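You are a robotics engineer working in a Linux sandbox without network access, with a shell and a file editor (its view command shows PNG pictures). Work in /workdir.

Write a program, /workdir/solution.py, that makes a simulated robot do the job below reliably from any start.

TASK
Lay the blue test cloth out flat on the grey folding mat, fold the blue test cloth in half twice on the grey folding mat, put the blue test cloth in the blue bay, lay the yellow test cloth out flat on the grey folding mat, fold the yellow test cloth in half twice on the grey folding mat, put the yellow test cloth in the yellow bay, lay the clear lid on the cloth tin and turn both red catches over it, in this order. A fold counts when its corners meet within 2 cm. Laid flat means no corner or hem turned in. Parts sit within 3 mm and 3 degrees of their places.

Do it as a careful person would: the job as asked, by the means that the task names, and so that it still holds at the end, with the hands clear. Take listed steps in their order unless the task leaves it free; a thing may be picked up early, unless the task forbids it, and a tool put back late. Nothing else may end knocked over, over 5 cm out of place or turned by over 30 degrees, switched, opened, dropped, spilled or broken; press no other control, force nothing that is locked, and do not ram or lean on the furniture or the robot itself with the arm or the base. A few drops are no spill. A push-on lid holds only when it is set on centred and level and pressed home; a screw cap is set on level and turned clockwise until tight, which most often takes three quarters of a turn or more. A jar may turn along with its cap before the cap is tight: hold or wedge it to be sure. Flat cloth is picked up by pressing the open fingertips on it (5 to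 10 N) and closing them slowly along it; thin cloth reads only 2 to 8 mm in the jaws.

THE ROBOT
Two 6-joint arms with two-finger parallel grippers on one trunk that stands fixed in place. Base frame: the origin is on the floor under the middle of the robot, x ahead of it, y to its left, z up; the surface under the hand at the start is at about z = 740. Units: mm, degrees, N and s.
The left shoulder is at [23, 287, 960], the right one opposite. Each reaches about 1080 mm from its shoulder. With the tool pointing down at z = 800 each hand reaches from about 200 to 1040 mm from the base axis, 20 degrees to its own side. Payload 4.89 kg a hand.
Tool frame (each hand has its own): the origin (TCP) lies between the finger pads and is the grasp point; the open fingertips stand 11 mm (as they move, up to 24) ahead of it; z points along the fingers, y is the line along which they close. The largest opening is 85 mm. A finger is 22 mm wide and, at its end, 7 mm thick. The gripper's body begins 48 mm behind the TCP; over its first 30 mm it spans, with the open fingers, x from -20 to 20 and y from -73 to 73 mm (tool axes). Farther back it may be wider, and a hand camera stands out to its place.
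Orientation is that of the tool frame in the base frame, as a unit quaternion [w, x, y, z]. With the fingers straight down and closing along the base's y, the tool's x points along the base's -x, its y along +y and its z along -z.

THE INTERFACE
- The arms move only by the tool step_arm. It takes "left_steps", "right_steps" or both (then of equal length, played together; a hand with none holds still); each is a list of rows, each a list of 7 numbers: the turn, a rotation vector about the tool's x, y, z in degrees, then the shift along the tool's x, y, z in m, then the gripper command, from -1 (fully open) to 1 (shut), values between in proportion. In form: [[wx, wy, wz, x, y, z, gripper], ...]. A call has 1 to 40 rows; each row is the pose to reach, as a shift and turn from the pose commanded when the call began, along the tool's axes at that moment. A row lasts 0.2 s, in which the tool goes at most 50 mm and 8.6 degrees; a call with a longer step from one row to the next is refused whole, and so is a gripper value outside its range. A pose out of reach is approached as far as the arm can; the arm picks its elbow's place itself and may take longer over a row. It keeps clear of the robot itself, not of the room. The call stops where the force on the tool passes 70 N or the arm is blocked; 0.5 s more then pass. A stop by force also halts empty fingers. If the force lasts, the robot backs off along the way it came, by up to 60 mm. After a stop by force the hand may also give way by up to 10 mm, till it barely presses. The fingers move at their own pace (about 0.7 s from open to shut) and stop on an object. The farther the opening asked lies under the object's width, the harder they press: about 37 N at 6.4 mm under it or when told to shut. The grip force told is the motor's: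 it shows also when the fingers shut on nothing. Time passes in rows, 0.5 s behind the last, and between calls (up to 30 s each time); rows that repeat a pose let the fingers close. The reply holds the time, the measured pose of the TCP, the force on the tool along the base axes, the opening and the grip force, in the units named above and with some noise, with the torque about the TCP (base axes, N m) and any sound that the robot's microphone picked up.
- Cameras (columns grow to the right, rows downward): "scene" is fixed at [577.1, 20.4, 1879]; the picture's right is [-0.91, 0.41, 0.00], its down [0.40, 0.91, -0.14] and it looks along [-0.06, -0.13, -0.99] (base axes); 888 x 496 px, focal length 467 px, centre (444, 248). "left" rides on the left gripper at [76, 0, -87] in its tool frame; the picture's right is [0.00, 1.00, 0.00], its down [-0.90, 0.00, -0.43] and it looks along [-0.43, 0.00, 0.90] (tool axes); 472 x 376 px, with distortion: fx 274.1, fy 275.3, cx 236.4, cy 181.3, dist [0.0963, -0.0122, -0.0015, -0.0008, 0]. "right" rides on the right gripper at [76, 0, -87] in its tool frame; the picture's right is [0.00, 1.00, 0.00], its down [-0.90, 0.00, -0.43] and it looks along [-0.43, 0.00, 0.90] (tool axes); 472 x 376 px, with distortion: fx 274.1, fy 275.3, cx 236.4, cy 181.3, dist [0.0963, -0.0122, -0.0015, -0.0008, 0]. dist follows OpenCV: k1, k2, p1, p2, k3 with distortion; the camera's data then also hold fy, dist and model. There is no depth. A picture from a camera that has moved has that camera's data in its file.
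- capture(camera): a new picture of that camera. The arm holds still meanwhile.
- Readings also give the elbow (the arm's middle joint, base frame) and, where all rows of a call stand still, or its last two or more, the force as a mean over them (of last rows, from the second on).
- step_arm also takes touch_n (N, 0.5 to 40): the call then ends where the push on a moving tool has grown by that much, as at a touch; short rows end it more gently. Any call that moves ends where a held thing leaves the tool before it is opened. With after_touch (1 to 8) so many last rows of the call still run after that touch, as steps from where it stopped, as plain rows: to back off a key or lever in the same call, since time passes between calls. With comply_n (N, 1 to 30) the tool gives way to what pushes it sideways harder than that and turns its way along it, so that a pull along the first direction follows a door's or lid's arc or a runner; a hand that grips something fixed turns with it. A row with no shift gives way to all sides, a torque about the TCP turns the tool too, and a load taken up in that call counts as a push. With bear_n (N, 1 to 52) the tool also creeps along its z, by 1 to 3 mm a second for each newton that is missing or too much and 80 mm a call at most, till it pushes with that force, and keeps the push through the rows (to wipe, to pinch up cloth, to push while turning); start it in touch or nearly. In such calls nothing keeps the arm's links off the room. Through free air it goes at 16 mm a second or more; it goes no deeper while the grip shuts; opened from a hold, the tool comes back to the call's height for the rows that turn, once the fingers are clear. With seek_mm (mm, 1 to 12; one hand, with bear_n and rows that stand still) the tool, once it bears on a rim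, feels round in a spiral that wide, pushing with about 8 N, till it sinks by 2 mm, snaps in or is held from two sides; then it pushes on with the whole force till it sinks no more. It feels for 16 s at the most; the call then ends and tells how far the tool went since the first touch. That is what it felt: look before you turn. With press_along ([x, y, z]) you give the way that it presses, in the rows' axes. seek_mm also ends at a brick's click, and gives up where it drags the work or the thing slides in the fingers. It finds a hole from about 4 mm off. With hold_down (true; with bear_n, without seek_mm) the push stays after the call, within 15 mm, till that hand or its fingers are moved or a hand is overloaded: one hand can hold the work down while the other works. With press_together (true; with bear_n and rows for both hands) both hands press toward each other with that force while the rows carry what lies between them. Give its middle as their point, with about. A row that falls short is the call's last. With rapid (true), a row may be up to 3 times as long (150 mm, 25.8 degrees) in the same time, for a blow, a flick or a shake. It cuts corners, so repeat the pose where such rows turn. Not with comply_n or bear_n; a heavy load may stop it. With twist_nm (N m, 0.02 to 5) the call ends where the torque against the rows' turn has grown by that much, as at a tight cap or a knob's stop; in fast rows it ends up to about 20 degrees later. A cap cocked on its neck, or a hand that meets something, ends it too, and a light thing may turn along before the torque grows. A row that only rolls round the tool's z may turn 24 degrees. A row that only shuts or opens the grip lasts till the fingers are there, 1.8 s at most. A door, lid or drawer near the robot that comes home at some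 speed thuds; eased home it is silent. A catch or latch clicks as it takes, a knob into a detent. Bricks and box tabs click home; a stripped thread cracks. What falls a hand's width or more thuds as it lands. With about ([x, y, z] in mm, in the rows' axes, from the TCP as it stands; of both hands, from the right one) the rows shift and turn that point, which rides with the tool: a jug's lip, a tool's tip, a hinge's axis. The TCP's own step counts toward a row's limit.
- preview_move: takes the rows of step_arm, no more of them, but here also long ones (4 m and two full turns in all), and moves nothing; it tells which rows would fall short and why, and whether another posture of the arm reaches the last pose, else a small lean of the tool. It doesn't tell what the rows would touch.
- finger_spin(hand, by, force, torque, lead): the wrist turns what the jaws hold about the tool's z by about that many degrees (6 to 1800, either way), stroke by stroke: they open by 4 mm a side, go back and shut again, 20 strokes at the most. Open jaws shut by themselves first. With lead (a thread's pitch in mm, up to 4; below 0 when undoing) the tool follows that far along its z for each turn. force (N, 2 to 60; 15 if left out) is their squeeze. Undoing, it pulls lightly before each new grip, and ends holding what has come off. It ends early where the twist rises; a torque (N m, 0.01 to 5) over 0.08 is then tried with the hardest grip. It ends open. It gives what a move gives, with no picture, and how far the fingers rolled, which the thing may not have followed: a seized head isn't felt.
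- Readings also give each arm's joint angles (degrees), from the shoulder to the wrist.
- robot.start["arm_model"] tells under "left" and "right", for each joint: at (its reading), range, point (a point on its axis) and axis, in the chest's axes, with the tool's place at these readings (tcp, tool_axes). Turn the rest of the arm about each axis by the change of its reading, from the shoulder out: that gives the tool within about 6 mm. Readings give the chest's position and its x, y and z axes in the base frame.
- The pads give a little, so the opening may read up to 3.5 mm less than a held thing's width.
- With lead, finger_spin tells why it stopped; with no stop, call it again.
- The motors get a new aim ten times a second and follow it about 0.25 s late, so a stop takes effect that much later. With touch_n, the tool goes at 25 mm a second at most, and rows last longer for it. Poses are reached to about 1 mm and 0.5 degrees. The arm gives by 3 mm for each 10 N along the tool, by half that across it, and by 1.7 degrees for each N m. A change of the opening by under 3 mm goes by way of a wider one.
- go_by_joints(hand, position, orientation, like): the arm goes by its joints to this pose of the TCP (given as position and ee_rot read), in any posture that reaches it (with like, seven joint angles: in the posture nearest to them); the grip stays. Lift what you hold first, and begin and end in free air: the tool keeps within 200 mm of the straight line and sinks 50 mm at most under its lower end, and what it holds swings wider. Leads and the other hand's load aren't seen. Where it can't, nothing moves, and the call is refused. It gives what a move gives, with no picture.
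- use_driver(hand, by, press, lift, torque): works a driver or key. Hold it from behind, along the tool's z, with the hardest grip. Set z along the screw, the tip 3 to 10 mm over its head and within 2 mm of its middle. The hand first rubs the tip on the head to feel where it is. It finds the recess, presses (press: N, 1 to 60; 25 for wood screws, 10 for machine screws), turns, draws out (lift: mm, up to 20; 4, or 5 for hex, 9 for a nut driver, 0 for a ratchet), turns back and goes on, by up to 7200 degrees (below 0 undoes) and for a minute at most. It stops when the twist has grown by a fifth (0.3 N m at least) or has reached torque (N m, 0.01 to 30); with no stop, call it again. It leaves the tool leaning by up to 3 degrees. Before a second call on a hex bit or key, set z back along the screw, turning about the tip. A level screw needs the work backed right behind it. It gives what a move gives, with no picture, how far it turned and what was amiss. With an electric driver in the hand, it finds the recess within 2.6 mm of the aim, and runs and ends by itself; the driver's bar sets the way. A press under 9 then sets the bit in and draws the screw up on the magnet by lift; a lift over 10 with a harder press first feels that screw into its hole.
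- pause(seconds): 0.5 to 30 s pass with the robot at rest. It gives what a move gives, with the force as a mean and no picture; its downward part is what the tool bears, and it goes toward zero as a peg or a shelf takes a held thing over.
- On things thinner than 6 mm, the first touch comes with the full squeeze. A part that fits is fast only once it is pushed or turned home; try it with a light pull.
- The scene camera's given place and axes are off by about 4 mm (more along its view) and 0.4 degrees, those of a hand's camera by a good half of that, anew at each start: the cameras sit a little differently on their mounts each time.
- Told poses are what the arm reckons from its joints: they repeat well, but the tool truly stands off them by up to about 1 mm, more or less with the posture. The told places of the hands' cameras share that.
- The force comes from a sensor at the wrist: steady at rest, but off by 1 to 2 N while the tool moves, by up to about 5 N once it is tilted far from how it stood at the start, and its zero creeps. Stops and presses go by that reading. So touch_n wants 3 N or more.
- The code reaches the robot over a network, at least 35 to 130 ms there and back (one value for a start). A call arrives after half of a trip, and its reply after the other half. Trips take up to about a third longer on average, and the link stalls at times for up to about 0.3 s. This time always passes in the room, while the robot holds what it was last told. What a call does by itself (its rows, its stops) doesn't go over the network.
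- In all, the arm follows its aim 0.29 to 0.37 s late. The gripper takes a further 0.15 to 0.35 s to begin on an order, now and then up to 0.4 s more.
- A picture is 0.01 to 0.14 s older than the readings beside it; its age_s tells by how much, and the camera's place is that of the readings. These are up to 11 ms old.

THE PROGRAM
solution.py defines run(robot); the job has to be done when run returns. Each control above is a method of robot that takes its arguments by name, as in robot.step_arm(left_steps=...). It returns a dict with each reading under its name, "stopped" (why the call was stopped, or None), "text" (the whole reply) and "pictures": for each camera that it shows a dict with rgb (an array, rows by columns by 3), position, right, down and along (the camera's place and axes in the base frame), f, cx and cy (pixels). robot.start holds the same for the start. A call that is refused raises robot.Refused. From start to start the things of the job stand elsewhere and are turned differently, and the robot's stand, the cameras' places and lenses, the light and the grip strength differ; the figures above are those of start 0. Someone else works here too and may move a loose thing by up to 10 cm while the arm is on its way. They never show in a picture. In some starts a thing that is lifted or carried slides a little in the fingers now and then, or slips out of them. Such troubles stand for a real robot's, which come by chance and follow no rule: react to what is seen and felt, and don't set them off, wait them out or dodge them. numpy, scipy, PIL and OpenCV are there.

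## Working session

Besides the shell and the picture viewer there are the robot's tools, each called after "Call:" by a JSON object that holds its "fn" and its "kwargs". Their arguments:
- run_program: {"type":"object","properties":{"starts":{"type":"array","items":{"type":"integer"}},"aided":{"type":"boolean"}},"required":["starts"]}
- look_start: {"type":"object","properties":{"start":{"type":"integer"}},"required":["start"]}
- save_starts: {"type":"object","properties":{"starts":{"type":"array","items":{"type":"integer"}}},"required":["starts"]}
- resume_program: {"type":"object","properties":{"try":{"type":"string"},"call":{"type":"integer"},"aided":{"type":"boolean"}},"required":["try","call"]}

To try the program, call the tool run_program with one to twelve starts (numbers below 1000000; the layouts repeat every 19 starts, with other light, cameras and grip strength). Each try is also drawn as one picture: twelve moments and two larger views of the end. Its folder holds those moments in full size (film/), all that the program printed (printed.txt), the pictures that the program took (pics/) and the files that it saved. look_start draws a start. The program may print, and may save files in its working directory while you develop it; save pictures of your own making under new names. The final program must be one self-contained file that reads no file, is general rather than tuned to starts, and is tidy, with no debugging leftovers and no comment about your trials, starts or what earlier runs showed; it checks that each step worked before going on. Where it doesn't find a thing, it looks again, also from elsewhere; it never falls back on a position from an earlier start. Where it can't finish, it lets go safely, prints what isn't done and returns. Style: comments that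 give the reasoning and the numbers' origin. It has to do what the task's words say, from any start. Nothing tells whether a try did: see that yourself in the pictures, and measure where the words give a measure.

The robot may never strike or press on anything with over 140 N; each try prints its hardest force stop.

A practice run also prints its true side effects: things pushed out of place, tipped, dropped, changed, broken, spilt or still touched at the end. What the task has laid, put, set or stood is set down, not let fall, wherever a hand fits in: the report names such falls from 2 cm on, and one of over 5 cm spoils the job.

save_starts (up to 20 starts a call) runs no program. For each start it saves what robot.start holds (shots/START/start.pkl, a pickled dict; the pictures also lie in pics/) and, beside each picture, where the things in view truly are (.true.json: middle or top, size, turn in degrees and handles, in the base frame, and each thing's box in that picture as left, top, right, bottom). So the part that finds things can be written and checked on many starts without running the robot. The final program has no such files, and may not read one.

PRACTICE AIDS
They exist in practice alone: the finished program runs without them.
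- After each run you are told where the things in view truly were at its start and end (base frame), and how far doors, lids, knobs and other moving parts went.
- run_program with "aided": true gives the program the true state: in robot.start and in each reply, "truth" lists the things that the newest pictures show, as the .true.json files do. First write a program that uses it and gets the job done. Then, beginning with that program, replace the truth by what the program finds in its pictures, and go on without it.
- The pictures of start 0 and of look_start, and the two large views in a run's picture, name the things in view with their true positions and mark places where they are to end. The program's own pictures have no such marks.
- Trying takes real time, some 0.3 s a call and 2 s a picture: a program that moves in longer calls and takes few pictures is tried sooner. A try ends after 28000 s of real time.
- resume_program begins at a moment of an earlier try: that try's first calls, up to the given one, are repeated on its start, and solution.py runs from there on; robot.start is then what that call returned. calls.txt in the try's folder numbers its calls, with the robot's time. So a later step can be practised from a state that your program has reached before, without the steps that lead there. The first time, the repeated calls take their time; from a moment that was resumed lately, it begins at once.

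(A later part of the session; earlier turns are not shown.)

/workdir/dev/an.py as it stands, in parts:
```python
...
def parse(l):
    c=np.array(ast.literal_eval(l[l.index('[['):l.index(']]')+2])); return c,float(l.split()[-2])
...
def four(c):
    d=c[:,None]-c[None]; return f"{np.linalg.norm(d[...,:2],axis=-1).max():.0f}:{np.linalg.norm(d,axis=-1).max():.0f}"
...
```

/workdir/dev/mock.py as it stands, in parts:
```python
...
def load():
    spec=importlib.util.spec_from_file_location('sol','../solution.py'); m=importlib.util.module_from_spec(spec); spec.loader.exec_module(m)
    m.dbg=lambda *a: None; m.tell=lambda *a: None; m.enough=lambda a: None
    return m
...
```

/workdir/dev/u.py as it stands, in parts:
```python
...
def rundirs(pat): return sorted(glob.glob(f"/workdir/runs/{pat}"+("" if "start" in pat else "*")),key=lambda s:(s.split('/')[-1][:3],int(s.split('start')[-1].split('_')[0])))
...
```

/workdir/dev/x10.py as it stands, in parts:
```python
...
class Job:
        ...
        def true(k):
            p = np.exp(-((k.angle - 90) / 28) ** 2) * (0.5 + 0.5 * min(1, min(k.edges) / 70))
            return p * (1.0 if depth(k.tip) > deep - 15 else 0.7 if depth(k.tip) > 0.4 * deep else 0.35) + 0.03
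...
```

```bash
cd /workdir/dev; diff p1_065.py p1_base.py; diff p4_065.py p4_cloth.py | head -330
```

```text
211,234d210
< 
<     def strain(self, hand, path):
<         """Degrees by which a path comes too near the stretched elbow or the wrist's end stop; 0 if it is easy."""
<         model = self.robot.start["arm_model"][hand]
<         points, axes, known = (np.array(model[key], float) for key in ("point", "axis", "at"))
<         joints = np.array(self.state[hand + "_joint angles"], float)
<         worst = 0.0
<         for place, goal, *_ in path:
<             # Newton steps from the last posture follow the same branch as the moving arm.
<             for _ in range(25):
<                 rot, shift, columns = np.eye(3), np.array(self.state["chest position"], float), []
<                 for point, axis, step in zip(points, axes, Rotation.from_rotvec(axes * (joints - known)[:, None], degrees=True).as_matrix()):
<                     columns.append((rot @ point + shift, rot @ axis))
<                     rot, shift = rot @ step, shift + rot @ (point - step @ point)
<                 tcp = rot @ model["tcp"] + shift
<                 error = np.r_[(place - tcp) / 300, Rotation.from_matrix(goal @ (rot @ np.transpose(model["tool_axes"])).T).as_rotvec()]
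<                 if norm(error) < 0.005:
<                     break
<                 through, about = np.array(columns).transpose(1, 0, 2)
<                 jacobian = np.c_[np.cross(about, tcp - through) / 300, about].T
<                 change = jacobian.T @ np.linalg.solve(jacobian @ jacobian.T + 0.002 * np.eye(6), error)
<                 joints += np.degrees(change) * min(1.0, 0.6 / norm(change))
<             worst = max(worst, 18 - joints[3], abs(joints[6]) - 167, 300 * norm(error) - 2)
<         return worst
4a5,7
> PACKET = 140.0       # a twice folded cloth's side
> SCOOP = 24.0         # how much of the packet the fingers take when they carry it
> HANG = PACKET - SCOOP
59c62,64
<     return plough(corner.tip + 30 * along, side * left_of(along))
---
>     # A sharp tip is 45 mm wide, enough for the bite, only farther back.
>     back = np.clip(45 / np.tan(np.radians(np.clip(corner.angle, 20, 80))), 30, 55)
>     return plough(corner.tip + back * along, side * left_of(along))
96c101
<         return self.room(self.yaws) > 25 and (abs(self.span[1]) > 0.45 * norm(self.span) or norm(self.span) > 215)
---
>         return self.room(self.yaws) > 30 and (abs(self.span[1]) > 0.45 * norm(self.span) or norm(self.span) > 215)
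111,112c116,118
<         self.sense = -1 if colour == "blue" else 1      # along x, from the tin's middle to the cloth's bay
<         self.onward = self.sense                        # along x, from the packet's middle to its last fold
---
>         # Along x, from the tin's middle to the cloth's bay. The last fold is made to face that way too.
>         self.sense = -1 if colour == "blue" else 1
>         self.onward = vec(self.sense, 0)
199,200c205,217
<     def take(self, grips, force=6.0):
<         return self.bear(grips, force) and self.shut(grips, force * GIVE + 1.5)
---
>     def take(self, grips, force=6.0, above=80):
>         return self.bear(grips, force, above) and self.shut(grips, force * GIVE + 1.5)
> 
>     def take_again(self, grips):
>         """A hand that came up empty pinches again, 4 mm nearer to the other one, which keeps its hold."""
>         for hand in HANDS:
>             if self.holds([OTHER[hand]]) and not self.holds([hand]):
>                 old = grips[hand]
>                 spot = old.end + 4 * unit(grips[OTHER[hand]].end - old.end)
>                 grips[hand] = pinch(spot, way(old.yaw), 32).facing(old.yaw).leaning(old.lean)
>                 dbg('AGAIN', hand)
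>                 self.take({hand: grips[hand]}, above=20)
>         return self.holds(HANDS)
224c241
<             cost = abs(corner.angle - 85) + 0.1 * reach + 10 * max(0, reach - 890) + 200 * (not self.is_free(grip))
---
>             cost = max(0, corner.angle - 85) + 0.1 * reach + 10 * max(0, reach - 890) + 200 * (not self.is_free(grip))
234c251
<         loose = outline.points[np.argmax(outline.points @ vec(-self.onward, 1))]
---
>         loose = outline.points[np.argmax(outline.points @ vec(-self.sense, 1))]
240c257
<         """Grips on the hem that runs counterclockwise between two corners, 27 mm from its ends."""
---
>         """Grips on the hem that runs counterclockwise between two corners, 27 mm from its ends if the hands have room."""
242c259,260
<         return [plough(spot - left_of(along) * outline.depth(spot), left_of(along)) for spot in (first + 27 * along, last - 27 * along)]
---
>         inset = along * (27 if abs(along[1]) > 0.45 else np.clip((norm(last - first) - 222) / 2, 14, 27))
>         return [plough(spot - left_of(along) * outline.depth(spot), left_of(along)) for spot in (first + inset, last - inset)]
261c279
<                 options.append((score + 5, self.along_hem(outline, *ends), 'quad'))
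---
>                 options.append((score + 5, self.along_hem(outline, *ends)))
263a282
>             """Folds make blunt points; square and sharp ones with long edges are mostly true corners."""
265c284
<             square = np.exp(-((corner.angle - 90) / 28) ** 2) * (0.5 + 0.5 * min(1, min(corner.edges) / 70))
---
>             square = np.exp(-(max(0, corner.angle - 90) / 28) ** 2) * (0.5 + 0.5 * min(1, min(corner.edges) / 70))
277c296
<                     options.append((score + 1 - (grasp is nip), self.along_hem(outline, first.tip, last.tip), 'hem'))
---
>                     options.append((score + 1 - (grasp is nip), self.along_hem(outline, first.tip, last.tip)))
282c301
<                     options.append((score + short - crooked + 0.2 * (one - two - 2), [grasp(first, one), grasp(last, two)], 'points' if grasp is flank else 'nips'))
---
>                     options.append((score + short - crooked + 0.2 * (one - two - 2), [grasp(first, one), grasp(last, two)]))
285c304
<         for _, grips, kind in sorted(options, key=lambda option: 0.2 * self.random.normal() - option[0]):
---
>         for _, grips in sorted(options, key=lambda option: 0.2 * self.random.normal() - option[0]):
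288c307
<                 dbg('CHOICE', kind, 'room', pair.room(pair.yaws))
---
>                 dbg('CHOICE', 'nips' if grips[0].press < 0 else 'hem' if abs(wrap(grips[0].yaw - grips[1].yaw, 180)) < 0.01 else 'points', 'room', pair.room(pair.yaws))
373,374c392,393
<         for lay in range(16):
<             tell(self.colour, f'it{lay}')
---
>         for _ in range(40):
>             tell(self.colour, f'it{_}')
395c414
<                 if flip: dbg('FLIP')
---
>                 dbg('FLIP' if flip else 'SAME')
417c436
<         if not self.take(grips):
---
>         if not (self.take(grips) or self.take_again(grips)):
420c439,440
<         half = norm(far - near) / 2 - 12
---
>         near, far = grips["left"].end, grips["right"].end
>         half = norm(far - near) / 2
435,442c455,459
<     def see_hems(self, picture, rim, inward, aside):
<         """How far inside `rim` the strip's lower and upper hem lie where two fingers are to land.
< 
<         Seen at a slant, the upper hem is a dark line on the lower layer; without one, it covers the lower hem.
<         """
<         plan = Plan(picture, rim, vec(60, 60), z=MAT_Z + 1.2, mm=0.5, grey=self.bench.grey)
<         depths = np.arange(-20, 30, 0.5)
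<         lower, upper = [], []
---
>     def see_hem(self, picture, rim, inward, aside):
>         """How far inside `rim` the strip's lower hem lies, at the deeper of two places this far to its sides."""
>         plan = Plan(picture, rim, vec(70, 70), z=MAT_Z + 1.2, mm=0.5, grey=self.bench.grey)
>         depths = np.arange(-20, 40, 0.5)
>         found = []
446,451c463,465
<             lower.append(depths[np.argmax(cloth > (cloth[:10].mean() + cloth[-20:].mean()) / 2)])
<             dimming = -ndimage.gaussian_filter1d(plan.sample(plan.light, lines).mean(0), 1.5, order=1)
<             dimming *= (depths > lower[-1] + 2) & (depths < lower[-1] + 22)
<             upper.append(depths[dimming.argmax()] if dimming.max() > 0.035 else lower[-1])
<             dbg('HEM', lower[-1], depths[dimming.argmax()], round(dimming.max() * 1000))
<         return max(lower), min(upper)
---
>             found.append(depths[np.argmax(cloth > (cloth[:10].mean() + cloth[-20:].mean()) / 2)])
>             dbg('HEM', found[-1])
>         return max(found)
457c471,472
<         the fingertips' inner edges draw the top layer back, and they rock over onto their outer edges.
---
>         the fingertips' inner edges draw the top layer back, and they rock over onto their outer edges,
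>         4.5 mm inside the lower hem. If that hem comes along, the fingers land afresh at other places.
460d474
<         grip = pinch(rim, inward).facing(-90)
466,472c480
<         edge_at(5, 15)
<         lower, upper = self.see_hems(arms.view("left", grip.pose(grip.wide, 14), right=crease.pose(crease.wide, 25)), rim, inward, 24)
<         tell(self.colour, 'hover')
<         grip.press = -1.0
<         depth = lower - 4.5
<         edge_at(depth, -6)
<         if not (self.bear({"right": crease}, 6.0, 25) and self.bear({"left": grip}, 3.5, 14)):
---
>         if not self.bear({"right": crease}, 6.0, 25):
474,478c482,495
<         for _ in range(3):
<             arms.move({"left": [edge_at(depth, -6), edge_at(lower + 4.5, -6), (), ()]}, pressed=True)
<             depth, (lower, upper) = lower + 4.5, self.see_hems(arms.look("left"), rim, inward, 12)
<             tell(self.colour, 'drag')
<             if lower + 4.5 < depth + 1.2:
---
>         for wide, drag in ((45, 9), (56, 13), (38, 9)):
>             grip = pinch(rim, inward, wide).facing(-90)
>             edge_at(5, 15)
>             arms.go("left", arms.pos("left") + 8 * UP)
>             hem = self.see_hem(arms.view("left", grip.pose(wide, 14)), rim, inward, wide / 2 + 2)
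>             tell(self.colour, 'hover')
>             grip.press, depth = -1.0, hem + 4.5
>             edge_at(depth - drag, -6)
>             if not self.bear({"left": grip}, 3.5, 14):
>                 return None
>             arms.move({"left": [edge_at(depth - drag, -6), edge_at(depth, -6), (), ()]}, pressed=True)
>             moved = self.see_hem(arms.look("left"), rim, inward, wide / 2 - 10) - hem
>             dbg('BARE', moved)
>             if moved < 3.2:
480,481c497,499
<         dbg('BARE', upper - lower, depth - lower)
<         level = edge_at(depth, 0)
---
>         depth += np.clip(moved, 0, 6) * (moved > 1.2)
>         way_points = [edge_at(depth, -6), edge_at(depth, 0)]
>         # On their outer edges the fingers press harder, for the pinch.
483c501
<         arms.move({"left": [level, edge_at(depth, 25), (), ()]}, pressed=True)
---
>         arms.move({"left": way_points + [edge_at(depth, 25), (), ()]}, pressed=True)
501c519
<         if not (self.shut(grips, 2) and max(map(arms.gap, HANDS)) < 5.5):
---
>         if not ((self.shut(grips, 2) or self.take_again(grips)) and max(map(arms.gap, HANDS)) < 5.5):
505,507c523,524
<         self.onward = OPT['first'] * self.sense
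<         onward = vec(self.onward, 0)
<         goal = self.middle + vec(75 * self.onward, -20)
---
>         onward = self.onward
>         goal = self.middle + 75 * onward + vec(0, -20)
532c549
<         """Hang the packet from the middle of its last fold; how far it hangs, or None.
---
>         """Hang the packet from the middle of its last fold; False if it was left lying.
538c555
<         first, last = quad[2:] if self.onward > 0 else quad[:2]
---
>         first, last = quad[2:] if self.sense > 0 else quad[:2]
542,543c559
<         bite, lean, wide = {'A': (17, 18, 50), 'D': (24, 25, 60)}[OPT['hold']]
<         grip = Grip(rim + (bite - 12) * inward, rim + bite * inward, wide, heading(inward) + 90).facing(90).leaning(lean * inward)
---
>         grip = Grip(rim + (SCOOP - 12) * inward, rim + SCOOP * inward, 60, heading(inward) + 90).facing(90).leaning(25 * inward)
545,550c561,565
<         arms.move({"right": [grip.pose(wide, 100), grip.pose(wide, 20), grip.pose(wide, 2, 9), ()]})
<         hang = 140 - bite
<         if self.shut({"right": grip}, 2) and arms.move({"right": [
<                 tips(at(grip.end + 0.4 * hang * inward, MAT_Z + 0.8 * hang), down(grip.yaw), 0, 20),
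<                 tips(at(grip.end + 0.8 * hang * inward, MAT_Z + hang + 35), down(grip.yaw), 0, 25), (), ()]}):
<             return hang
---
>         if (arms.move({"right": [grip.pose(grip.wide, 100), grip.pose(grip.wide, 20), grip.pose(grip.wide, 2, 9), ()]})
>                 and self.shut({"right": grip}, 2)
>                 and arms.move({"right": [tips(at(grip.end + 0.4 * HANG * inward, MAT_Z + 0.8 * HANG), down(grip.yaw), 0, 20),
>                                          tips(at(grip.end + 0.8 * HANG * inward, MAT_Z + HANG + 35), down(grip.yaw), 0, 25), (), ()]})):
>             return True
552c567
<         return None
---
>         return False
555c570
<         """With all its layers held, the packet is a stiff, slim blade; without the inner ones, a limp bag."""
---
>         """With all its layers held, the packet is a stiff blade under 33 mm thick; without the inner ones, a limp bag."""
561,570c576,580
<         if not found:
<             return False
<         along, across = ((plan.xy[found[0]] - place[:2]) @ arms.rot("right")[:2, :2]).T
<         dbg('HANG', along.max(), np.ptp(across), found[0].sum(), arms.gap("right"))
<         return along.max() > 62 and np.ptp(across) < 70
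< 
<     def lay_again(self, hang):
<         self.onward *= OPT['flip']
<         onward = vec(self.onward, 0)
<         goal = self.middle + vec(70 * self.onward, -20)
---
>         dbg('HANG', 0, np.ptp(plan.xy[np.any(found, 0)] @ arms.rot("right")[:2, 1]) if found else -1, 0, arms.gap("right"))
>         return bool(found) and np.ptp(plan.xy[np.any(found, 0)] @ arms.rot("right")[:2, 1]) < 33
> 
>     def lay_again(self):
>         goal = self.middle + 70 * self.onward + vec(0, -20)
573c583
<             return tips(at(goal - to_go * onward, MAT_Z + z), down(90, -onward * tilt), 0, step)
---
>             return tips(at(goal - to_go * self.onward, MAT_Z + z), down(90, -self.onward * tilt), 0, step)
575,576c585,587
<         self.arms.move({"right": [pose(235, hang + 25, 0, 30), (), ()] + [pose(to_go, z + (hang - 128) * (z - 15) / 115, tilt, step) for to_go, z, tilt, step in GLIDE]})
<         self.release(["right"], 0.5 * onward, 24)
---
>         glide = [pose(to_go, z + (HANG - 128) * (z - 15) / 115, tilt, step) for to_go, z, tilt, step in GLIDE]
>         self.arms.move({"right": [pose(235, HANG + 25, 0, 30), (), ()] + glide})
>         self.release(["right"], 0.5 * self.onward, 24)
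582c593
<     def lay_in_bay(self, hang):
---
>     def lay_in_bay(self):
586c597
<             return
---
>             return self.lay_again()
596,597c607,608
<         end = hang - 69
<         arms.move({"right": [pose(-115, WALL_Z + hang + 25, 0, 30), (), (), pose(-105, WALL_Z + hang - 8, 0, 20), pose(-40, WALL_Z + 0.55 * hang),
---
>         end = HANG - PACKET / 2 + 1
>         arms.move({"right": [pose(-115, WALL_Z + HANG + 25, 0, 30), (), (), pose(-105, WALL_Z + HANG - 8, 0, 20), pose(-40, WALL_Z + 0.55 * HANG),
603a615
>         self.bench.see_tin()
621c633
<             depth = ndimage.distance_transform_edt(tidy((plan.cloth_colour(self.colour) > 0.45) & plan.seen, 5, 3))
---
>             depth = ndimage.distance_transform_edt((ndimage.gaussian_filter(plan.cloth_colour(self.colour), 1.5) > 0.45) & plan.seen)
627c639
<             grip.press = -11.0
---
>             grip.press = -5.0
636c648,649
<         for lay in range(6):
---
>         squared = False
>         for _ in range(7):
638,640c651
<             tell(self.colour, 'relay' if lay else 'fold2')
<             vary(self)
<             good = self.is_folded(packet, vec(140, 140))
---
>             tell(self.colour, 'relay' if _ else 'fold2')
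643,644c654,656
<             hang = self.scoop(packet)
<             if not hang:
---
>             ready = self.is_folded(packet, vec(PACKET, PACKET)) and squared
>             squared = False
>             if not self.scoop(packet):
646,647c658,660
<             if (self.hangs_well() or True) and lay >= 3:
<                 self.lay_in_bay(hang)
---
>             squared = self.hangs_well()
>             if ready and squared:
>                 self.lay_in_bay()
652c665
<             self.lay_again(hang)
---
>             self.lay_again()
655a669
>         """Lay the cloth flat, fold it and stow it; begin again with a fold that is not true."""
657,658c671
<         for _ in range(6):
<             vary(self)
---
>         for _ in range(8):
```

```bash
cd /workdir/dev; cat > t61.py <<'E'
import sys,re,ast,numpy as np
from u import rundirs
from an import parse,four
for run in sys.argv[1:]:
  for d in rundirs(run):
    s='';on=False
    for l in open(d+'/log.txt'):
        w=l.split()
        if l.startswith('TRUE'):
            if w[1]=='fold2': s+=f"\n{d[-3:]}{w[2][0]} "
            on=w[1] in('fold2','relay','carry','bay')
            if w[1] in('fold2','relay','bay'): s+=f"| {'BAY' if w[1]=='bay' else ''}{four(parse(l)[0]).split(':')[1]} "
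        elif on and l.startswith('QUAD'):
            a=[np.array(ast.literal_eval(x)) for x in re.findall(r'\[[^\]]*\]',l)]
            ok=np.abs(a[0]-140).max()<10 and a[1].max()<6.5 and a[2].max()<17
            s+=f"{'+' if ok else '-'}(L{np.abs(a[0]-140).max():.0f} s{a[1].max():.0f} c{a[2].max():.0f}) "
        elif on and l.startswith('HANG'): s+=f"w{float(w[2]):.0f} "
    print(s[1:])
E
python3 t61.py 066 065
```

```text
156b | 56 -(L32 s10 c12) w50 | 88 -(L28 s13 c22) w41 | 77 -(L34 s32 c42) w46 | 66 -(L39 s27 c30) w43 | 66 -(L38 s18 c24) w41 | 77 -(L32 s23 c32) w45 | 76 -(L35 s17 c24) w39 
156b | 34 +(L9 s5 c9) w38 | 16 +(L8 s5 c9) w33 | 14 +(L5 s2 c5) w27 | 17 +(L6 s1 c4) w35 | 15 +(L4 s1 c4) w31 | 23 +(L3 s2 c7) w14 | BAY16 
156y | 21 +(L3 s3 c12) w31 | 22 -(L10 s3 c9) w33 | 26 -(L11 s3 c11) w35 | 26 -(L10 s3 c12) w32 | 26 -(L11 s3 c12) w33 | 23 -(L11 s4 c11) w34 | 25 +(L9 s3 c12) w35 
157b | 49 -(L35 s12 c18) w30 | 42 -(L28 s10 c12) w29 | 38 -(L20 s11 c19) w29 | 36 -(L21 s14 c17) w30 | 38 -(L25 s12 c13) w28 | 42 -(L20 s10 c22) w29 | 40 -(L22 s12 c14) w28 
157b | 25 +(L8 s4 c9) w44 | 54 -(L9 s8 c16) w53 | 78 -(L35 s11 c19) w34 | 122 
158b | 17 +(L8 s4 c8) w34 | 56 -(L26 s13 c16) w32 | 68 -(L32 s13 c21) w37 | 81 -(L32 s26 c33) w39 | 94 
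158b | 11 -(L14 s6 c10) w34 | 33 -(L12 s12 c14) w23 | 48 -(L20 s6 c15) w17 | 50 -(L21 s4 c16) w14 | 48 -(L19 s4 c16) w17 | 43 -(L17 s2 c9) w17 | 41 -(L17 s1 c8) w18 
159b | 17 -(L10 s3 c9) w38 | 46 -(L20 s5 c10) w39 | 56 -(L29 s5 c14) w39 | 87 -(L35 s12 c16) w44 | 79 -(L33 s12 c19) w54 | 81 -(L34 s12 c16) w53 | 128 -(L29 s15 c24) w73 
159b | 38 +(L6 s4 c11) w37 | 27 -(L9 s8 c12) w37 | 30 -(L17 s9 c20) w21 | 43 -(L28 s7 c10) w22 | 41 -(L18 s3 c9) w14 | 45 
160b | 20 +(L4 s2 c6) w18 | 11 +(L3 s2 c8) w15 | BAY13 
160y | 13 +(L4 s4 c9) w37 | 15 +(L9 s4 c11) w32 | 13 +(L8 s4 c11) w32 | BAY14 
161b | 11 +(L6 s4 c9) w34 | 25 -(L13 s7 c15) w33 | 29 +(L7 s3 c13) w32 | BAY25 
161b | 12 +(L3 s2 c7) w13 | 8 +(L4 s1 c5) w14 | BAY8 
161y | 11 +(L4 s3 c9) w39 | 25 -(L11 s5 c9) w42 | 36 +(L8 s6 c12) w44 | 33 +(L8 s6 c12) w37 | 33 -(L8 s7 c12) w39 | 35 -(L13 s5 c13) w35 | 46 -(L26 s5 c10) w48 
162b | 14 +(L5 s3 c11) w19 | 15 +(L5 s1 c7) w14 | BAY13 
162y | 10 +(L4 s5 c11) w22 | 33 +(L6 s4 c11) w24 | BAY10 
163b | 9 +(L9 s3 c9) w40 | 9 +(L5 s2 c4) w20 | 12 +(L1 s1 c4) w20 | BAY11 
163y | 21 +(L6 s4 c9) w77 | 40 -(L10 s4 c9) w71 | 46 -(L10 s4 c8) w71 | 67 -(L12 s4 c13) w65 | 74 -(L12 s8 c12) w74 | 66 -(L12 s7 c11) w30 | 29 +(L4 s1 c9) w42 
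164b | 10 -(L13 s2 c8) w36 | 45 -(L8 s9 c13) w48 | 48 -(L16 s8 c14) w46 | 67 -(L18 s12 c15) w35 | 85 -(L13 s14 c16) w43 | 89 -(L17 s12 c18) w45 | 85 -(L22 s12 c18) w48 
165b | 135 
165b | 28 +(L3 s4 c11) w40 | 16 -(L11 s4 c10) w38 | 12 +(L4 s2 c6) w13 | 17 +(L4 s2 c4) w15 | BAY12 
165y | 140 
166b | 33 -(L7 s8 c12) w35 | 22 +(L9 s6 c12) w24 | 29 -(L10 s10 c14) w29 | 31 -(L9 s10 c11) w19 | 37 -(L16 s4 c6) w14 | 38 -(L16 s2 c5) w19 | 37 -(L14 s2 c5) w16 
166b | 15 -(L10 s3 c10) w34 | 16 -(L15 s8 c12) w62 | 28 -(L12 s4 c9) w33 | 27 -(L14 s6 c11) w34 | 34 -(L21 s7 c10) w37 | 33 -(L21 s7 c11) w39 | 37 -(L23 s6 c10) w39 
167b | 13 +(L3 s2 c10) w23 | 8 +(L4 s4 c10) w24 | BAY13 
167y | 10 -(L12 s4 c7) w41 | 26 -(L12 s4 c9) w39 | 22 -(L12 s4 c10) w39 | 29 -(L14 s6 c9) w37 | 35 -(L14 s5 c8) w42 | 36 -(L16 s5 c9) w42 | 34 -(L15 s6 c8) w41 
167y | 10 -(L9 s7 c13) w69 | 33 +(L10 s5 c14) w56 | 59 -(L14 s7 c17) w42 | 55 -(L29 s20 c24) w54 | 73 -(L44 s13 c18) w44 | 103 -(L30 s11 c16) w34 | 132 -(L23 s20 c25) w72 
144b | 11 +(L9 s3 c10) w32 | 10 +(L4 s1 c6) w15 | 7 +(L5 s2 c5) w26 | 13 +(L3 s2 c6) w9 | BAY11 
144y | 17 +(L7 s2 c9) w37 | 27 -(L11 s5 c11) w42 | 39 -(L15 s9 c13) w41 | 39 -(L12 s9 c14) w45 | BAY69 
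145b | 14 +(L6 s2 c9) w25 | 10 +(L4 s1 c5) w11 | 9 +(L3 s1 c5) w9 | 9 +(L3 s1 c4) w13 | BAY11 
145y | 16 +(L8 s2 c11) w61 | 38 +(L6 s2 c7) w26 | 9 +(L4 s1 c7) w13 | 10 +(L6 s1 c8) w11 | BAY11 
146b | 12 +(L8 s2 c8) w19 | 10 +(L2 s1 c6) w10 | 10 +(L2 s1 c5) w11 | 9 +(L4 s1 c5) w15 | BAY10 
147b | 97 -(L31 s18 c25) 
148b | 10 +(L4 s1 c6) w14 | 7 +(L4 s1 c5) w11 | 7 +(L5 s1 c6) w7 | 8 +(L4 s1 c5) w8 | BAY6 
149b | 61 -(L11 s9 c13) w35 | 28 -(L11 s5 c11) w15 | 14 +(L9 s2 c13) w13 | 11 +(L5 s2 c9) w18 | BAY12 
149y | 12 +(L6 s2 c9) w28 | 9 +(L6 s1 c5) w30 | 8 +(L4 s1 c5) w21 | 6 +(L3 s1 c5) w14 | BAY7 | BAY11 
150b | 17 -(L5 s9 c12) w47 | 13 +(L6 s4 c10) w15 | 14 +(L3 s1 c6) w10 | 7 +(L2 s2 c7) w15 | BAY16 
151b | 114 -(L42 s38 c46) 
152b | 10 +(L4 s3 c11) w37 | 12 +(L9 s4 c7) w27 | 11 +(L4 s1 c4) w20 | 8 +(L3 s2 c6) w17 | BAY9 
153b | 38 -(L12 s3 c10) w48 | 100 -(L28 s15 c22) 
153b | 27 +(L8 s5 c12) w36 | 61 -(L14 s10 c13) w48 | 117 -(L46 s18 c28) 
154b | 19 +(L8 s3 c8) w24 | 16 +(L10 s3 c10) w24 | 16 -(L12 s3 c10) w14 | 14 +(L7 s2 c8) w17 | BAY16 
```

```bash
cd /workdir/dev; d=$(python3 -c "
from u import rundirs
print([x for x in rundirs('066') if x.endswith('162')][0])"); python3 - <<E
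import re
L=open('$d/log.txt').read().split('\n'); last=0; out=[]
for l in L:
    m=re.match(r'\[(\d+) (\d+)s t=([\d.]+)\] (\w+) (\d*) (\{[^}]*\})?',l)
    if m:
        t=float(m.group(3)); n=m.group(5)
        out.append(f"{'C' if m.group(4)=='capture' else n+('t' if m.group(6) else '')}:{t-last:.1f}"); last=t
    elif l.startswith('TRUE'): out.append(f"\n<{l.split()[1]} {last:.0f}>")
    elif l.split()[:1] and l.split()[0] in('FETCH','CHOICE','GRIP','MOUNT','TIN','REDO'): out.append(l.split()[0])
print(' '.join(out))
E
```

```text
8:2.3 6:2.1 15:3.9 6:2.0 14:3.9 8:2.4 MOUNT 13:3.5 14:3.6 12:3.3 7:2.2 13:3.9 4:2.1 7t:2.0 1:1.8 19:4.5 1:0.9 8t:2.0 4:2.3 7:2.1 4:2.2 13:3.3 
<it0 56> FETCH 8:2.5 5:1.7 9:3.0 2:1.1 GRIP 28:6.3 6:2.5 10:2.7 
<it1 76> CHOICE 12:3.3 5:1.7 9:2.5 2:1.1 GRIP 11:3.0 28t:1.8 17:4.0 6:2.4 11:2.9 
<it2 99> CHOICE 12:3.3 6:1.9 9:2.5 2:1.1 GRIP 12:3.1 23t:1.7 17:4.1 6:2.5 15:3.7 
<it3 123> 10:2.9 6:2.9 11:2.7 11:3.0 
<smooth 134> 11:3.1 5:1.7 9:5.4 2:1.3 GRIP 25:5.7 6:2.6 12:3.2 
<fold1 157> 13:3.5 5:1.6 5:2.0 1:0.9 5:1.7 
<hover 167> 5:1.9 4:1.5 6:1.9 8:2.4 9:5.6 2:1.4 GRIP 3:1.3 5:1.7 9:2.7 2:1.1 GRIP 31:6.9 6:2.7 18:4.3 
<fold2 202> 21:5.2 9:2.9 2:1.1 GRIP 10:2.7 
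<carry 214> 24:5.7 6:2.5 18:4.3 
<relay 227> 20:5.0 9:2.9 2:1.2 GRIP 10:2.7 
<carry 238> 2:1.2 11:3.0 TIN 20:5.0 8:2.7 25:5.7 6:2.2 
<bay 258> 15:3.9 
<it0 262> FETCH 11:3.2 5:1.7 9:3.1 2:1.1 GRIP 36:7.9 6:2.5 10:2.7 
<it1 284> CHOICE 14:3.8 6:1.9 9:3.0 2:1.1 GRIP 12:3.9 21t:2.8 17:4.1 6:3.3 15:3.7 
<it2 312> CHOICE 10:3.0 5:1.7 9:2.6 2:1.1 GRIP 11:3.1 23t:1.5 17:4.2 6:2.3 14:3.6 
<it3 335> CHOICE 13:3.6 5:1.7 9:2.5 2:1.1 GRIP 16:3.9 22t:1.5 17:4.1 6:2.3 14:3.6 
<it4 359> 11:3.1 5:1.7 9:5.1 2:1.3 GRIP 25:5.9 6:2.8 12:3.1 
<fold1 382> REDO 3:1.5 12:3.3 5:1.7 3:1.3 9:4.0 2:1.1 GRIP 29:6.5 6:2.5 10:2.7 
<it0 407> CHOICE 13:3.6 6:1.9 9:2.9 2:1.1 GRIP 11:2.9 23t:2.2 18t:1.5 17:4.1 6:2.5 12:3.1 4:1.7 
<it1 434> CHOICE 11:3.3 6:2.0 9:2.5 2:1.1 GRIP 11:3.1 30t:2.7 17:4.1 6:2.3 13:3.3 
<it2 459> 11:3.1 5:1.8 11:2.9 11:2.9 
<smooth 470> 11:3.1 5:1.7 9:3.7 2:1.2 GRIP 25:5.7 6:2.3 12:3.1 
<fold1 490> 13:3.6 5:1.9 5:1.7 1:0.9 5:1.7 
<hover 500> 5:1.9 4:1.5 6:1.9 8:2.4 9:9.5 2:1.1 GRIP 30:6.8 6:2.3 18:4.3 
<fold2 532> 18:4.5 9:2.9 2:1.1 GRIP 10:2.7 
<carry 543> 24:5.7 6:2.3 15:3.7 
<relay 555> 18:4.5 9:2.9 2:1.1 GRIP 10:2.7 
<carry 566> 2:1.3 11:2.9 TIN 20:4.9 8:2.7 25:5.8 6:2.1 
<bay 586> 12:3.5 7:2.1 6:2.5 4:2.2 7t:2.1 1:1.8 16:3.9 1:0.9 8t:1.9 4:2.3 7:2.1 9:4.1 14:3.5 11:3.2 4:2.1 7t:2.1 1:2.1 18:4.3 15:3.7 5t:1.4 4:2.1 6:1.9 3:1.6 8:2.6 5t:1.7 2:1.1 13:3.3 2:1.7 3:1.3 14:3.5 5t:1.7 2:1.7 13:3.3 2:1.7 3:1.3 14:3.7 14:4.8
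```

```bash
cd /workdir/dev; cat u.py; python3 - <<'E'
import glob,json,re,os
lay={}
for f in sorted(glob.glob('/workdir/shots/*/pics/*scene.true.json')):
    s=int(f.split('/')[3]); t=json.load(open(f)); t=t['things'] if isinstance(t,dict) else t
    m=[o for o in t if 'mat' in o['name']]
    if m: lay.setdefault(s%19,[round(x) for x in (m[0].get('middle') or m[0].get('top'))[:2]])
cl={}
for f in sorted(glob.glob('/workdir/runs/*/log.txt')+glob.glob('/workdir/runs/*/*/log.txt')):
    txt=open(f).read()
    n=txt.count('click')
    if n or 'meet the robot' in txt:
        s=int(re.search(r'start(\d+)',f).group(1)); cl.setdefault(s%19,[]).append(f.split('/')[3][:3]+f":{n}"+('!' if 'meet the robot' in txt else ''))
for k in sorted(lay): print(k,lay[k],cl.get(k))
E
```

```text
import cv2,numpy as np,pickle,json
def project(p,P):
    P=np.asarray(P,float); d=P-np.asarray(p['position'])
    z=d@np.asarray(p['along']); x=d@np.asarray(p['right'])/z; y=d@np.asarray(p['down'])/z
    if 'dist' in p:
        k1,k2,p1,p2,k3=p['dist']; r2=np.minimum(x*x+y*y,3); g=1+k1*r2+k2*r2*r2+k3*r2**3
        x,y=x*g+2*p1*x*y+p2*(r2+2*x*x),y*g+p1*(r2+2*y*y)+2*p2*x*y
    u=p['cx']+p['f']*x; v=p['cy']+p.get('fy',p['f'])*y
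    return np.stack([np.where(z>0,u,-1e4),np.where(z>0,v,-1e4)],-1)
def ortho(p,x0,x1,y0,y1,z,s=1.0,grid=0):
    xs=np.arange(x1,x0,-s); ys=np.arange(y1,y0,-s)
    X,Y=np.meshgrid(xs,ys,indexing='ij')
    uv=project(p,np.stack([X,Y,np.full_like(X,z,dtype=float)],-1)).astype(np.float32)
    im=cv2.remap(np.ascontiguousarray(p['rgb'][:,:,::-1]),uv[...,0],uv[...,1],cv2.INTER_CUBIC)
    if grid:
        for x in range(int(np.ceil(x0/grid))*grid,int(x1),grid):
            r=int((x1-x)/s); cv2.line(im,(0,r),(12,r),(0,0,255)); cv2.putText(im,str(x),(14,r+4),0,.4,(0,255,255))
            for y in range(int(np.ceil(y0/grid))*grid,int(y1),grid):
                c=int((y1-y)/s); cv2.circle(im,(c,r),1,(0,0,255),-1)
        for y in range(int(np.ceil(y0/grid))*grid,int(y1),grid):
            c=int((y1-y)/s); cv2.line(im,(c,0),(c,12),(0,0,255)); cv2.putText(im,str(y),(c-12,24),0,.4,(0,255,255))
    return im
def loadpic(path):
    p=json.load(open(path[:-4]+'.json')); p['rgb']=cv2.imread(path)[:,:,::-1].copy(); return p
def tile(ims,n):
    h=max(i.shape[0] for i in ims); w=max(i.shape[1] for i in ims)
    ims=[cv2.copyMakeBorder(i,0,h-i.shape[0],0,w-i.shape[1],0) for i in ims]
    while len(ims)%n: ims.append(ims[0]*0)
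    return np.vstack([np.hstack(ims[j:j+n]) for j in range(0,len(ims),n)])
import glob
def caps(d):
    out=[]
    with open(d+'/caps.pkl','rb') as f:
        while True:
            try: c=pickle.load(f)
            except EOFError: break
            c['pic']['rgb']=cv2.imdecode(c['pic']['png'],1); out.append(c)
    return out
def rundirs(pat): return sorted(glob.glob(f"/workdir/runs/{pat}"+("" if "start" in pat else "*")),key=lambda s:(s.split('/')[-1][:3],int(s.split('start')[-1].split('_')[0])))
def clothview(c,name=None,half=190,s=1.3,label='',z=745):
    ts=[t for n,t in c['truth'].items() if 'test cloth' in n and (name is None or name in n)]
    if not ts: return np.zeros((10,10,3),np.uint8)
    t=min(ts,key=lambda t:t['centre'][0])
    x,y,_=t['centre']
    im=ortho(c['pic'],x-half,x+half,y-half,y+half,z,s)
    for k,o in enumerate(t['own_corners']):
        q=(int((y+half-o[1])/s),int((x+half-o[0])/s)); cv2.circle(im,q,2,(0,0,255),-1); cv2.putText(im,f'{k}:{int(o[2]-742)}',q,0,.4,(255,255,255))
    cv2.putText(im,label,(4,14),0,.5,(0,0,255),1)
    return im
0 [545, -82] None
1 [595, -82] ['035:1', '064:2']
2 [495, -132] ['055:0!', '064:2']
3 [595, -132] None
4 [545, -82] None
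5 [545, -82] None
6 [595, -82] None
7 [495, -82] ['038:2']
8 [445, -82] ['066:1!']
9 [445, -132] ['009:0!', '035:1!', '054:0!', '064:0!']
10 [495, -132] ['038:2', '066:2']
11 [595, -82] ['036:3', '037:2']
12 [495, -182] ['035:2', '036:2']
13 [545, -82] ['038:2']
14 [495, -82] ['037:2', '038:2']
15 [545, -82] None
16 [445, -82] ['009:0!', '063:0!']
17 [545, -82] None
18 [545, -82] None
```

```bash
cd /workdir/runs; grep -h "preview_move" */log.txt | cut -c1-420 | sort -u | head -8; echo; d=$(ls -d 066*160*); grep -n "t=6[0-9][0-9]" $d/log.txt | tail -42 | cut -c1-330; grep -l "meet the robot" 06[3-6]*/log.txt | head -20
```

```text
443:[260 2420s t=601.4] step_arm 4  l:[447.9, 282.7, 806.0] F[0.1, -0.1, 0.2] T[0.02, 0.0] g58.4/0.1
444:[261 2422s t=603.5] step_arm 7 {'touch_n': 5} l:[447.9, 283.6, 773.8] F[0.4, 0.0, 0.4] T[0.01, 0.05] g58.4/0.0
445:[262 2424s t=605.4] step_arm 1  l:[447.8, 283.6, 774.2] F[0.9, -0.1, -0.2] T[0.01, -0.41] g18.0/35.3
446:[263 2429s t=609.3] step_arm 16  l:[454.2, -81.5, 791.5] F[0.2, 0.5, -2.6] T[-0.05, 0.05] g18.0/36.3
447:[264 2430s t=610.2] step_arm 1  l:[454.2, -81.2, 785.6] F[0.3, 0.3, -2.9] T[-0.03, 0.03] g18.0/35.0
448:[265 2433s t=612.0] step_arm 8 {'touch_n': 5} l:[454.3, -81.4, 776.1] F[0.9, 0.4, -2.7] T[-0.06, 0.09] g18.0/35.9 STOP stopped in row 6 (left hand): the force on the tool changed by as much
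449:[266 2435s t=614.3] step_arm 4  l:[453.8, -81.1, 846.8] F[0.5, -0.2, -0.4] T[0.03, 0.06] g85.2/0.0
450:[267 2437s t=616.4] step_arm 7  l:[469.3, -81.9, 1062.7] F[0.6, 0.2, 0.3] T[-0.03, 0.1] g85.2/0.1
452:[269 2441s t=619.7] step_arm 9  l:[322.8, 258.3, 1019.7] F[0.8, -0.4, 0.2] T[0.09, 0.1] g85.2/0.0
453:[270 2444s t=623.2] step_arm 14  r:[488.8, -390.2, 1016.4] F[-0.3, -0.1, -0.1] T[0.0, -0.03] g85.2/0.1
455:[272 2448s t=626.4] step_arm 11  r:[455.8, -30.4, 970.3] F[-0.1, -0.3, -0.1] T[0.04, 0.03] g85.2/0.0
457:[274 2451s t=628.4] step_arm 4  r:[452.8, -79.6, 805.8] F[-0.3, -0.1, 0.0] T[0.01, -0.02] g85.2/0.0
458:[275 2453s t=630.5] step_arm 7 {'touch_n': 5} r:[453.3, -77.8, 774.2] F[-0.4, 0.2, 0.8] T[-0.03, -0.04] g85.2/0.0
459:[276 2456s t=632.6] step_arm 1  r:[453.8, -77.8, 774.6] F[-1.9, 0.0, 3.6] T[-0.02, 0.13] g60.0/35.2
460:[277 2458s t=634.9] step_arm 18  r:[483.5, -203.3, 791.5] F[-0.3, -0.7, -0.8] T[0.04, -0.05] g0.0/27.4 STOP stopped in row 9 (right hand): the held thing left the tool; the comma
461:[278 2460s t=637.4] step_arm 4  r:[482.8, -203.0, 862.2] F[0.0, -0.4, -0.3] T[0.05, 0.01] g85.2/0.0
462:[279 2462s t=639.5] step_arm 7  r:[419.1, -290.6, 1055.3] F[-0.4, 0.4, 0.0] T[-0.07, -0.04] g85.2/0.0
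464:[281 2464s t=641.5] step_arm 6  r:[558.8, -291.3, 1056.7] F[-0.7, -0.1, 0.1] T[0.0, -0.08] g85.2/0.0
466:[283 2467s t=643.5] step_arm 6  r:[418.5, -371.0, 1054.9] F[-0.4, 0.1, -0.3] T[-0.03, -0.05] g85.2/0.0
468:[285 2470s t=645.5] step_arm 6  r:[558.7, -371.7, 1056.2] F[-0.2, -0.5, -0.3] T[0.05, -0.01] g85.2/0.0
470:[287 2473s t=648.2] step_arm 9  r:[393.5, -132.3, 1055.9] F[-0.1, -0.3, 0.1] T[0.03, -0.01] g85.2/0.0
472:[289 2476s t=650.2] step_arm 6  r:[534.4, -131.0, 1055.5] F[-0.4, -0.3, -0.4] T[0.04, -0.05] g85.2/0.1
474:[291 2479s t=652.5] step_arm 7  r:[419.5, -291.9, 1055.9] F[0.3, -0.2, 0.4] T[0.02, 0.06] g85.2/0.0
476:[293 2481s t=654.5] step_arm 6  r:[558.6, -292.0, 1056.3] F[0.1, 0.0, 0.2] T[-0.01, 0.01] g85.2/0.0
478:[295 2485s t=656.6] step_arm 6  r:[419.0, -211.4, 1056.0] F[-0.2, 0.2, 0.0] T[-0.02, 0.0] g85.2/0.1
480:[297 2488s t=658.7] step_arm 6  r:[559.2, -211.6, 1055.6] F[0.0, -0.1, 0.0] T[0.01, 0.01] g85.2/0.1
482:[299 2492s t=662.7] step_arm 15  r:[469.5, -81.1, 1063.7] F[-0.4, -0.6, 0.1] T[0.08, -0.05] g85.2/0.1
484:[301 2497s t=667.0] step_arm 15  r:[488.2, -390.4, 1014.9] F[-0.5, 0.2, 0.1] T[-0.05, -0.06] g85.2/0.0
486:[303 2500s t=669.9] step_arm 10  r:[466.1, -52.3, 968.7] F[-0.1, -1.0, 0.4] T[0.15, -0.01] g85.2/0.2
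488:[305 2503s t=671.9] step_arm 4  r:[462.6, -105.1, 805.9] F[-0.1, -0.3, 0.2] T[0.03, 0.0] g85.2/0.1
489:[306 2505s t=674.0] step_arm 7 {'touch_n': 5} r:[462.9, -103.5, 774.3] F[-0.5, -0.7, -0.4] T[0.08, -0.03] g85.2/0.1
490:[307 2507s t=676.3] step_arm 1  r:[463.2, -103.5, 774.6] F[-0.4, -0.2, 0.3] T[0.0, -0.68] g60.0/35.7
491:[308 2512s t=680.4] step_arm 17  r:[489.1, -441.8, 854.6] F[-0.5, 0.0, -2.8] T[0.01, -0.05] g60.0/35.9
492:[309 2518s t=684.1] step_arm 15  r:[488.6, -438.6, 814.9] F[5.1, -0.1, -2.0] T[-0.01, -0.06] g60.0/35.0
493:[310 2520s t=685.3] step_arm 5 {'touch_n': 5} r:[487.9, -438.7, 814.1] F[-0.8, -0.5, -2.6] T[0.06, -0.09] g60.0/35.3 STOP stopped in row 3 (right hand): the force on the tool changed by as muc
494:[311 2522s t=687.2] step_arm 4  r:[486.9, -438.2, 884.1] F[-0.3, -0.3, -0.8] T[0.0, -0.03] g85.2/0.1
495:[312 2524s t=689.1] step_arm 6  r:[489.3, -389.8, 1015.9] F[0.2, -0.6, 0.1] T[0.08, 0.06] g85.2/0.1
497:[314 2527s t=690.7] step_arm 3  r:[488.7, -390.8, 1015.8] F[0.1, 0.0, -0.2] T[-0.01, 0.04] g85.2/0.2
499:[316 2530s t=693.2] step_arm 8  r:[294.6, -436.5, 850.1] F[-0.1, -0.1, 0.4] T[0.05, 0.0] g26.4/0.0 | right hand out of reach, approached as far as the arm can: row 8 (row 8: the arm would meet the robot's body; short by 3.0 mm and 0.0 degrees)
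500:[317 2531s t=694.1] step_arm 6 {'touch_n': 5} r:[294.6, -436.7, 848.9] F[-0.4, -0.1, 0.9] T[0.03, -0.03] g26.4/0.0 | right hand out of reach, approached as far as the arm can: row 1 (row 1: the arm would meet the robot's body; short by 3.0 mm and 0.0 degrees)
501:[318 2533s t=695.4] step_arm 3  r:[294.0, -436.3, 918.9] F[0.0, -0.2, -0.5] T[0.01, 0.03] g26.4/0.1
502:[319 2535s t=698.3] step_arm 11  r:[680.2, -437.5, 846.1] F[0.3, -0.2, 0.0] T[0.04, 0.07] g26.4/0.1
063_start130/log.txt
064_start142/log.txt
066_start160/log.txt
```

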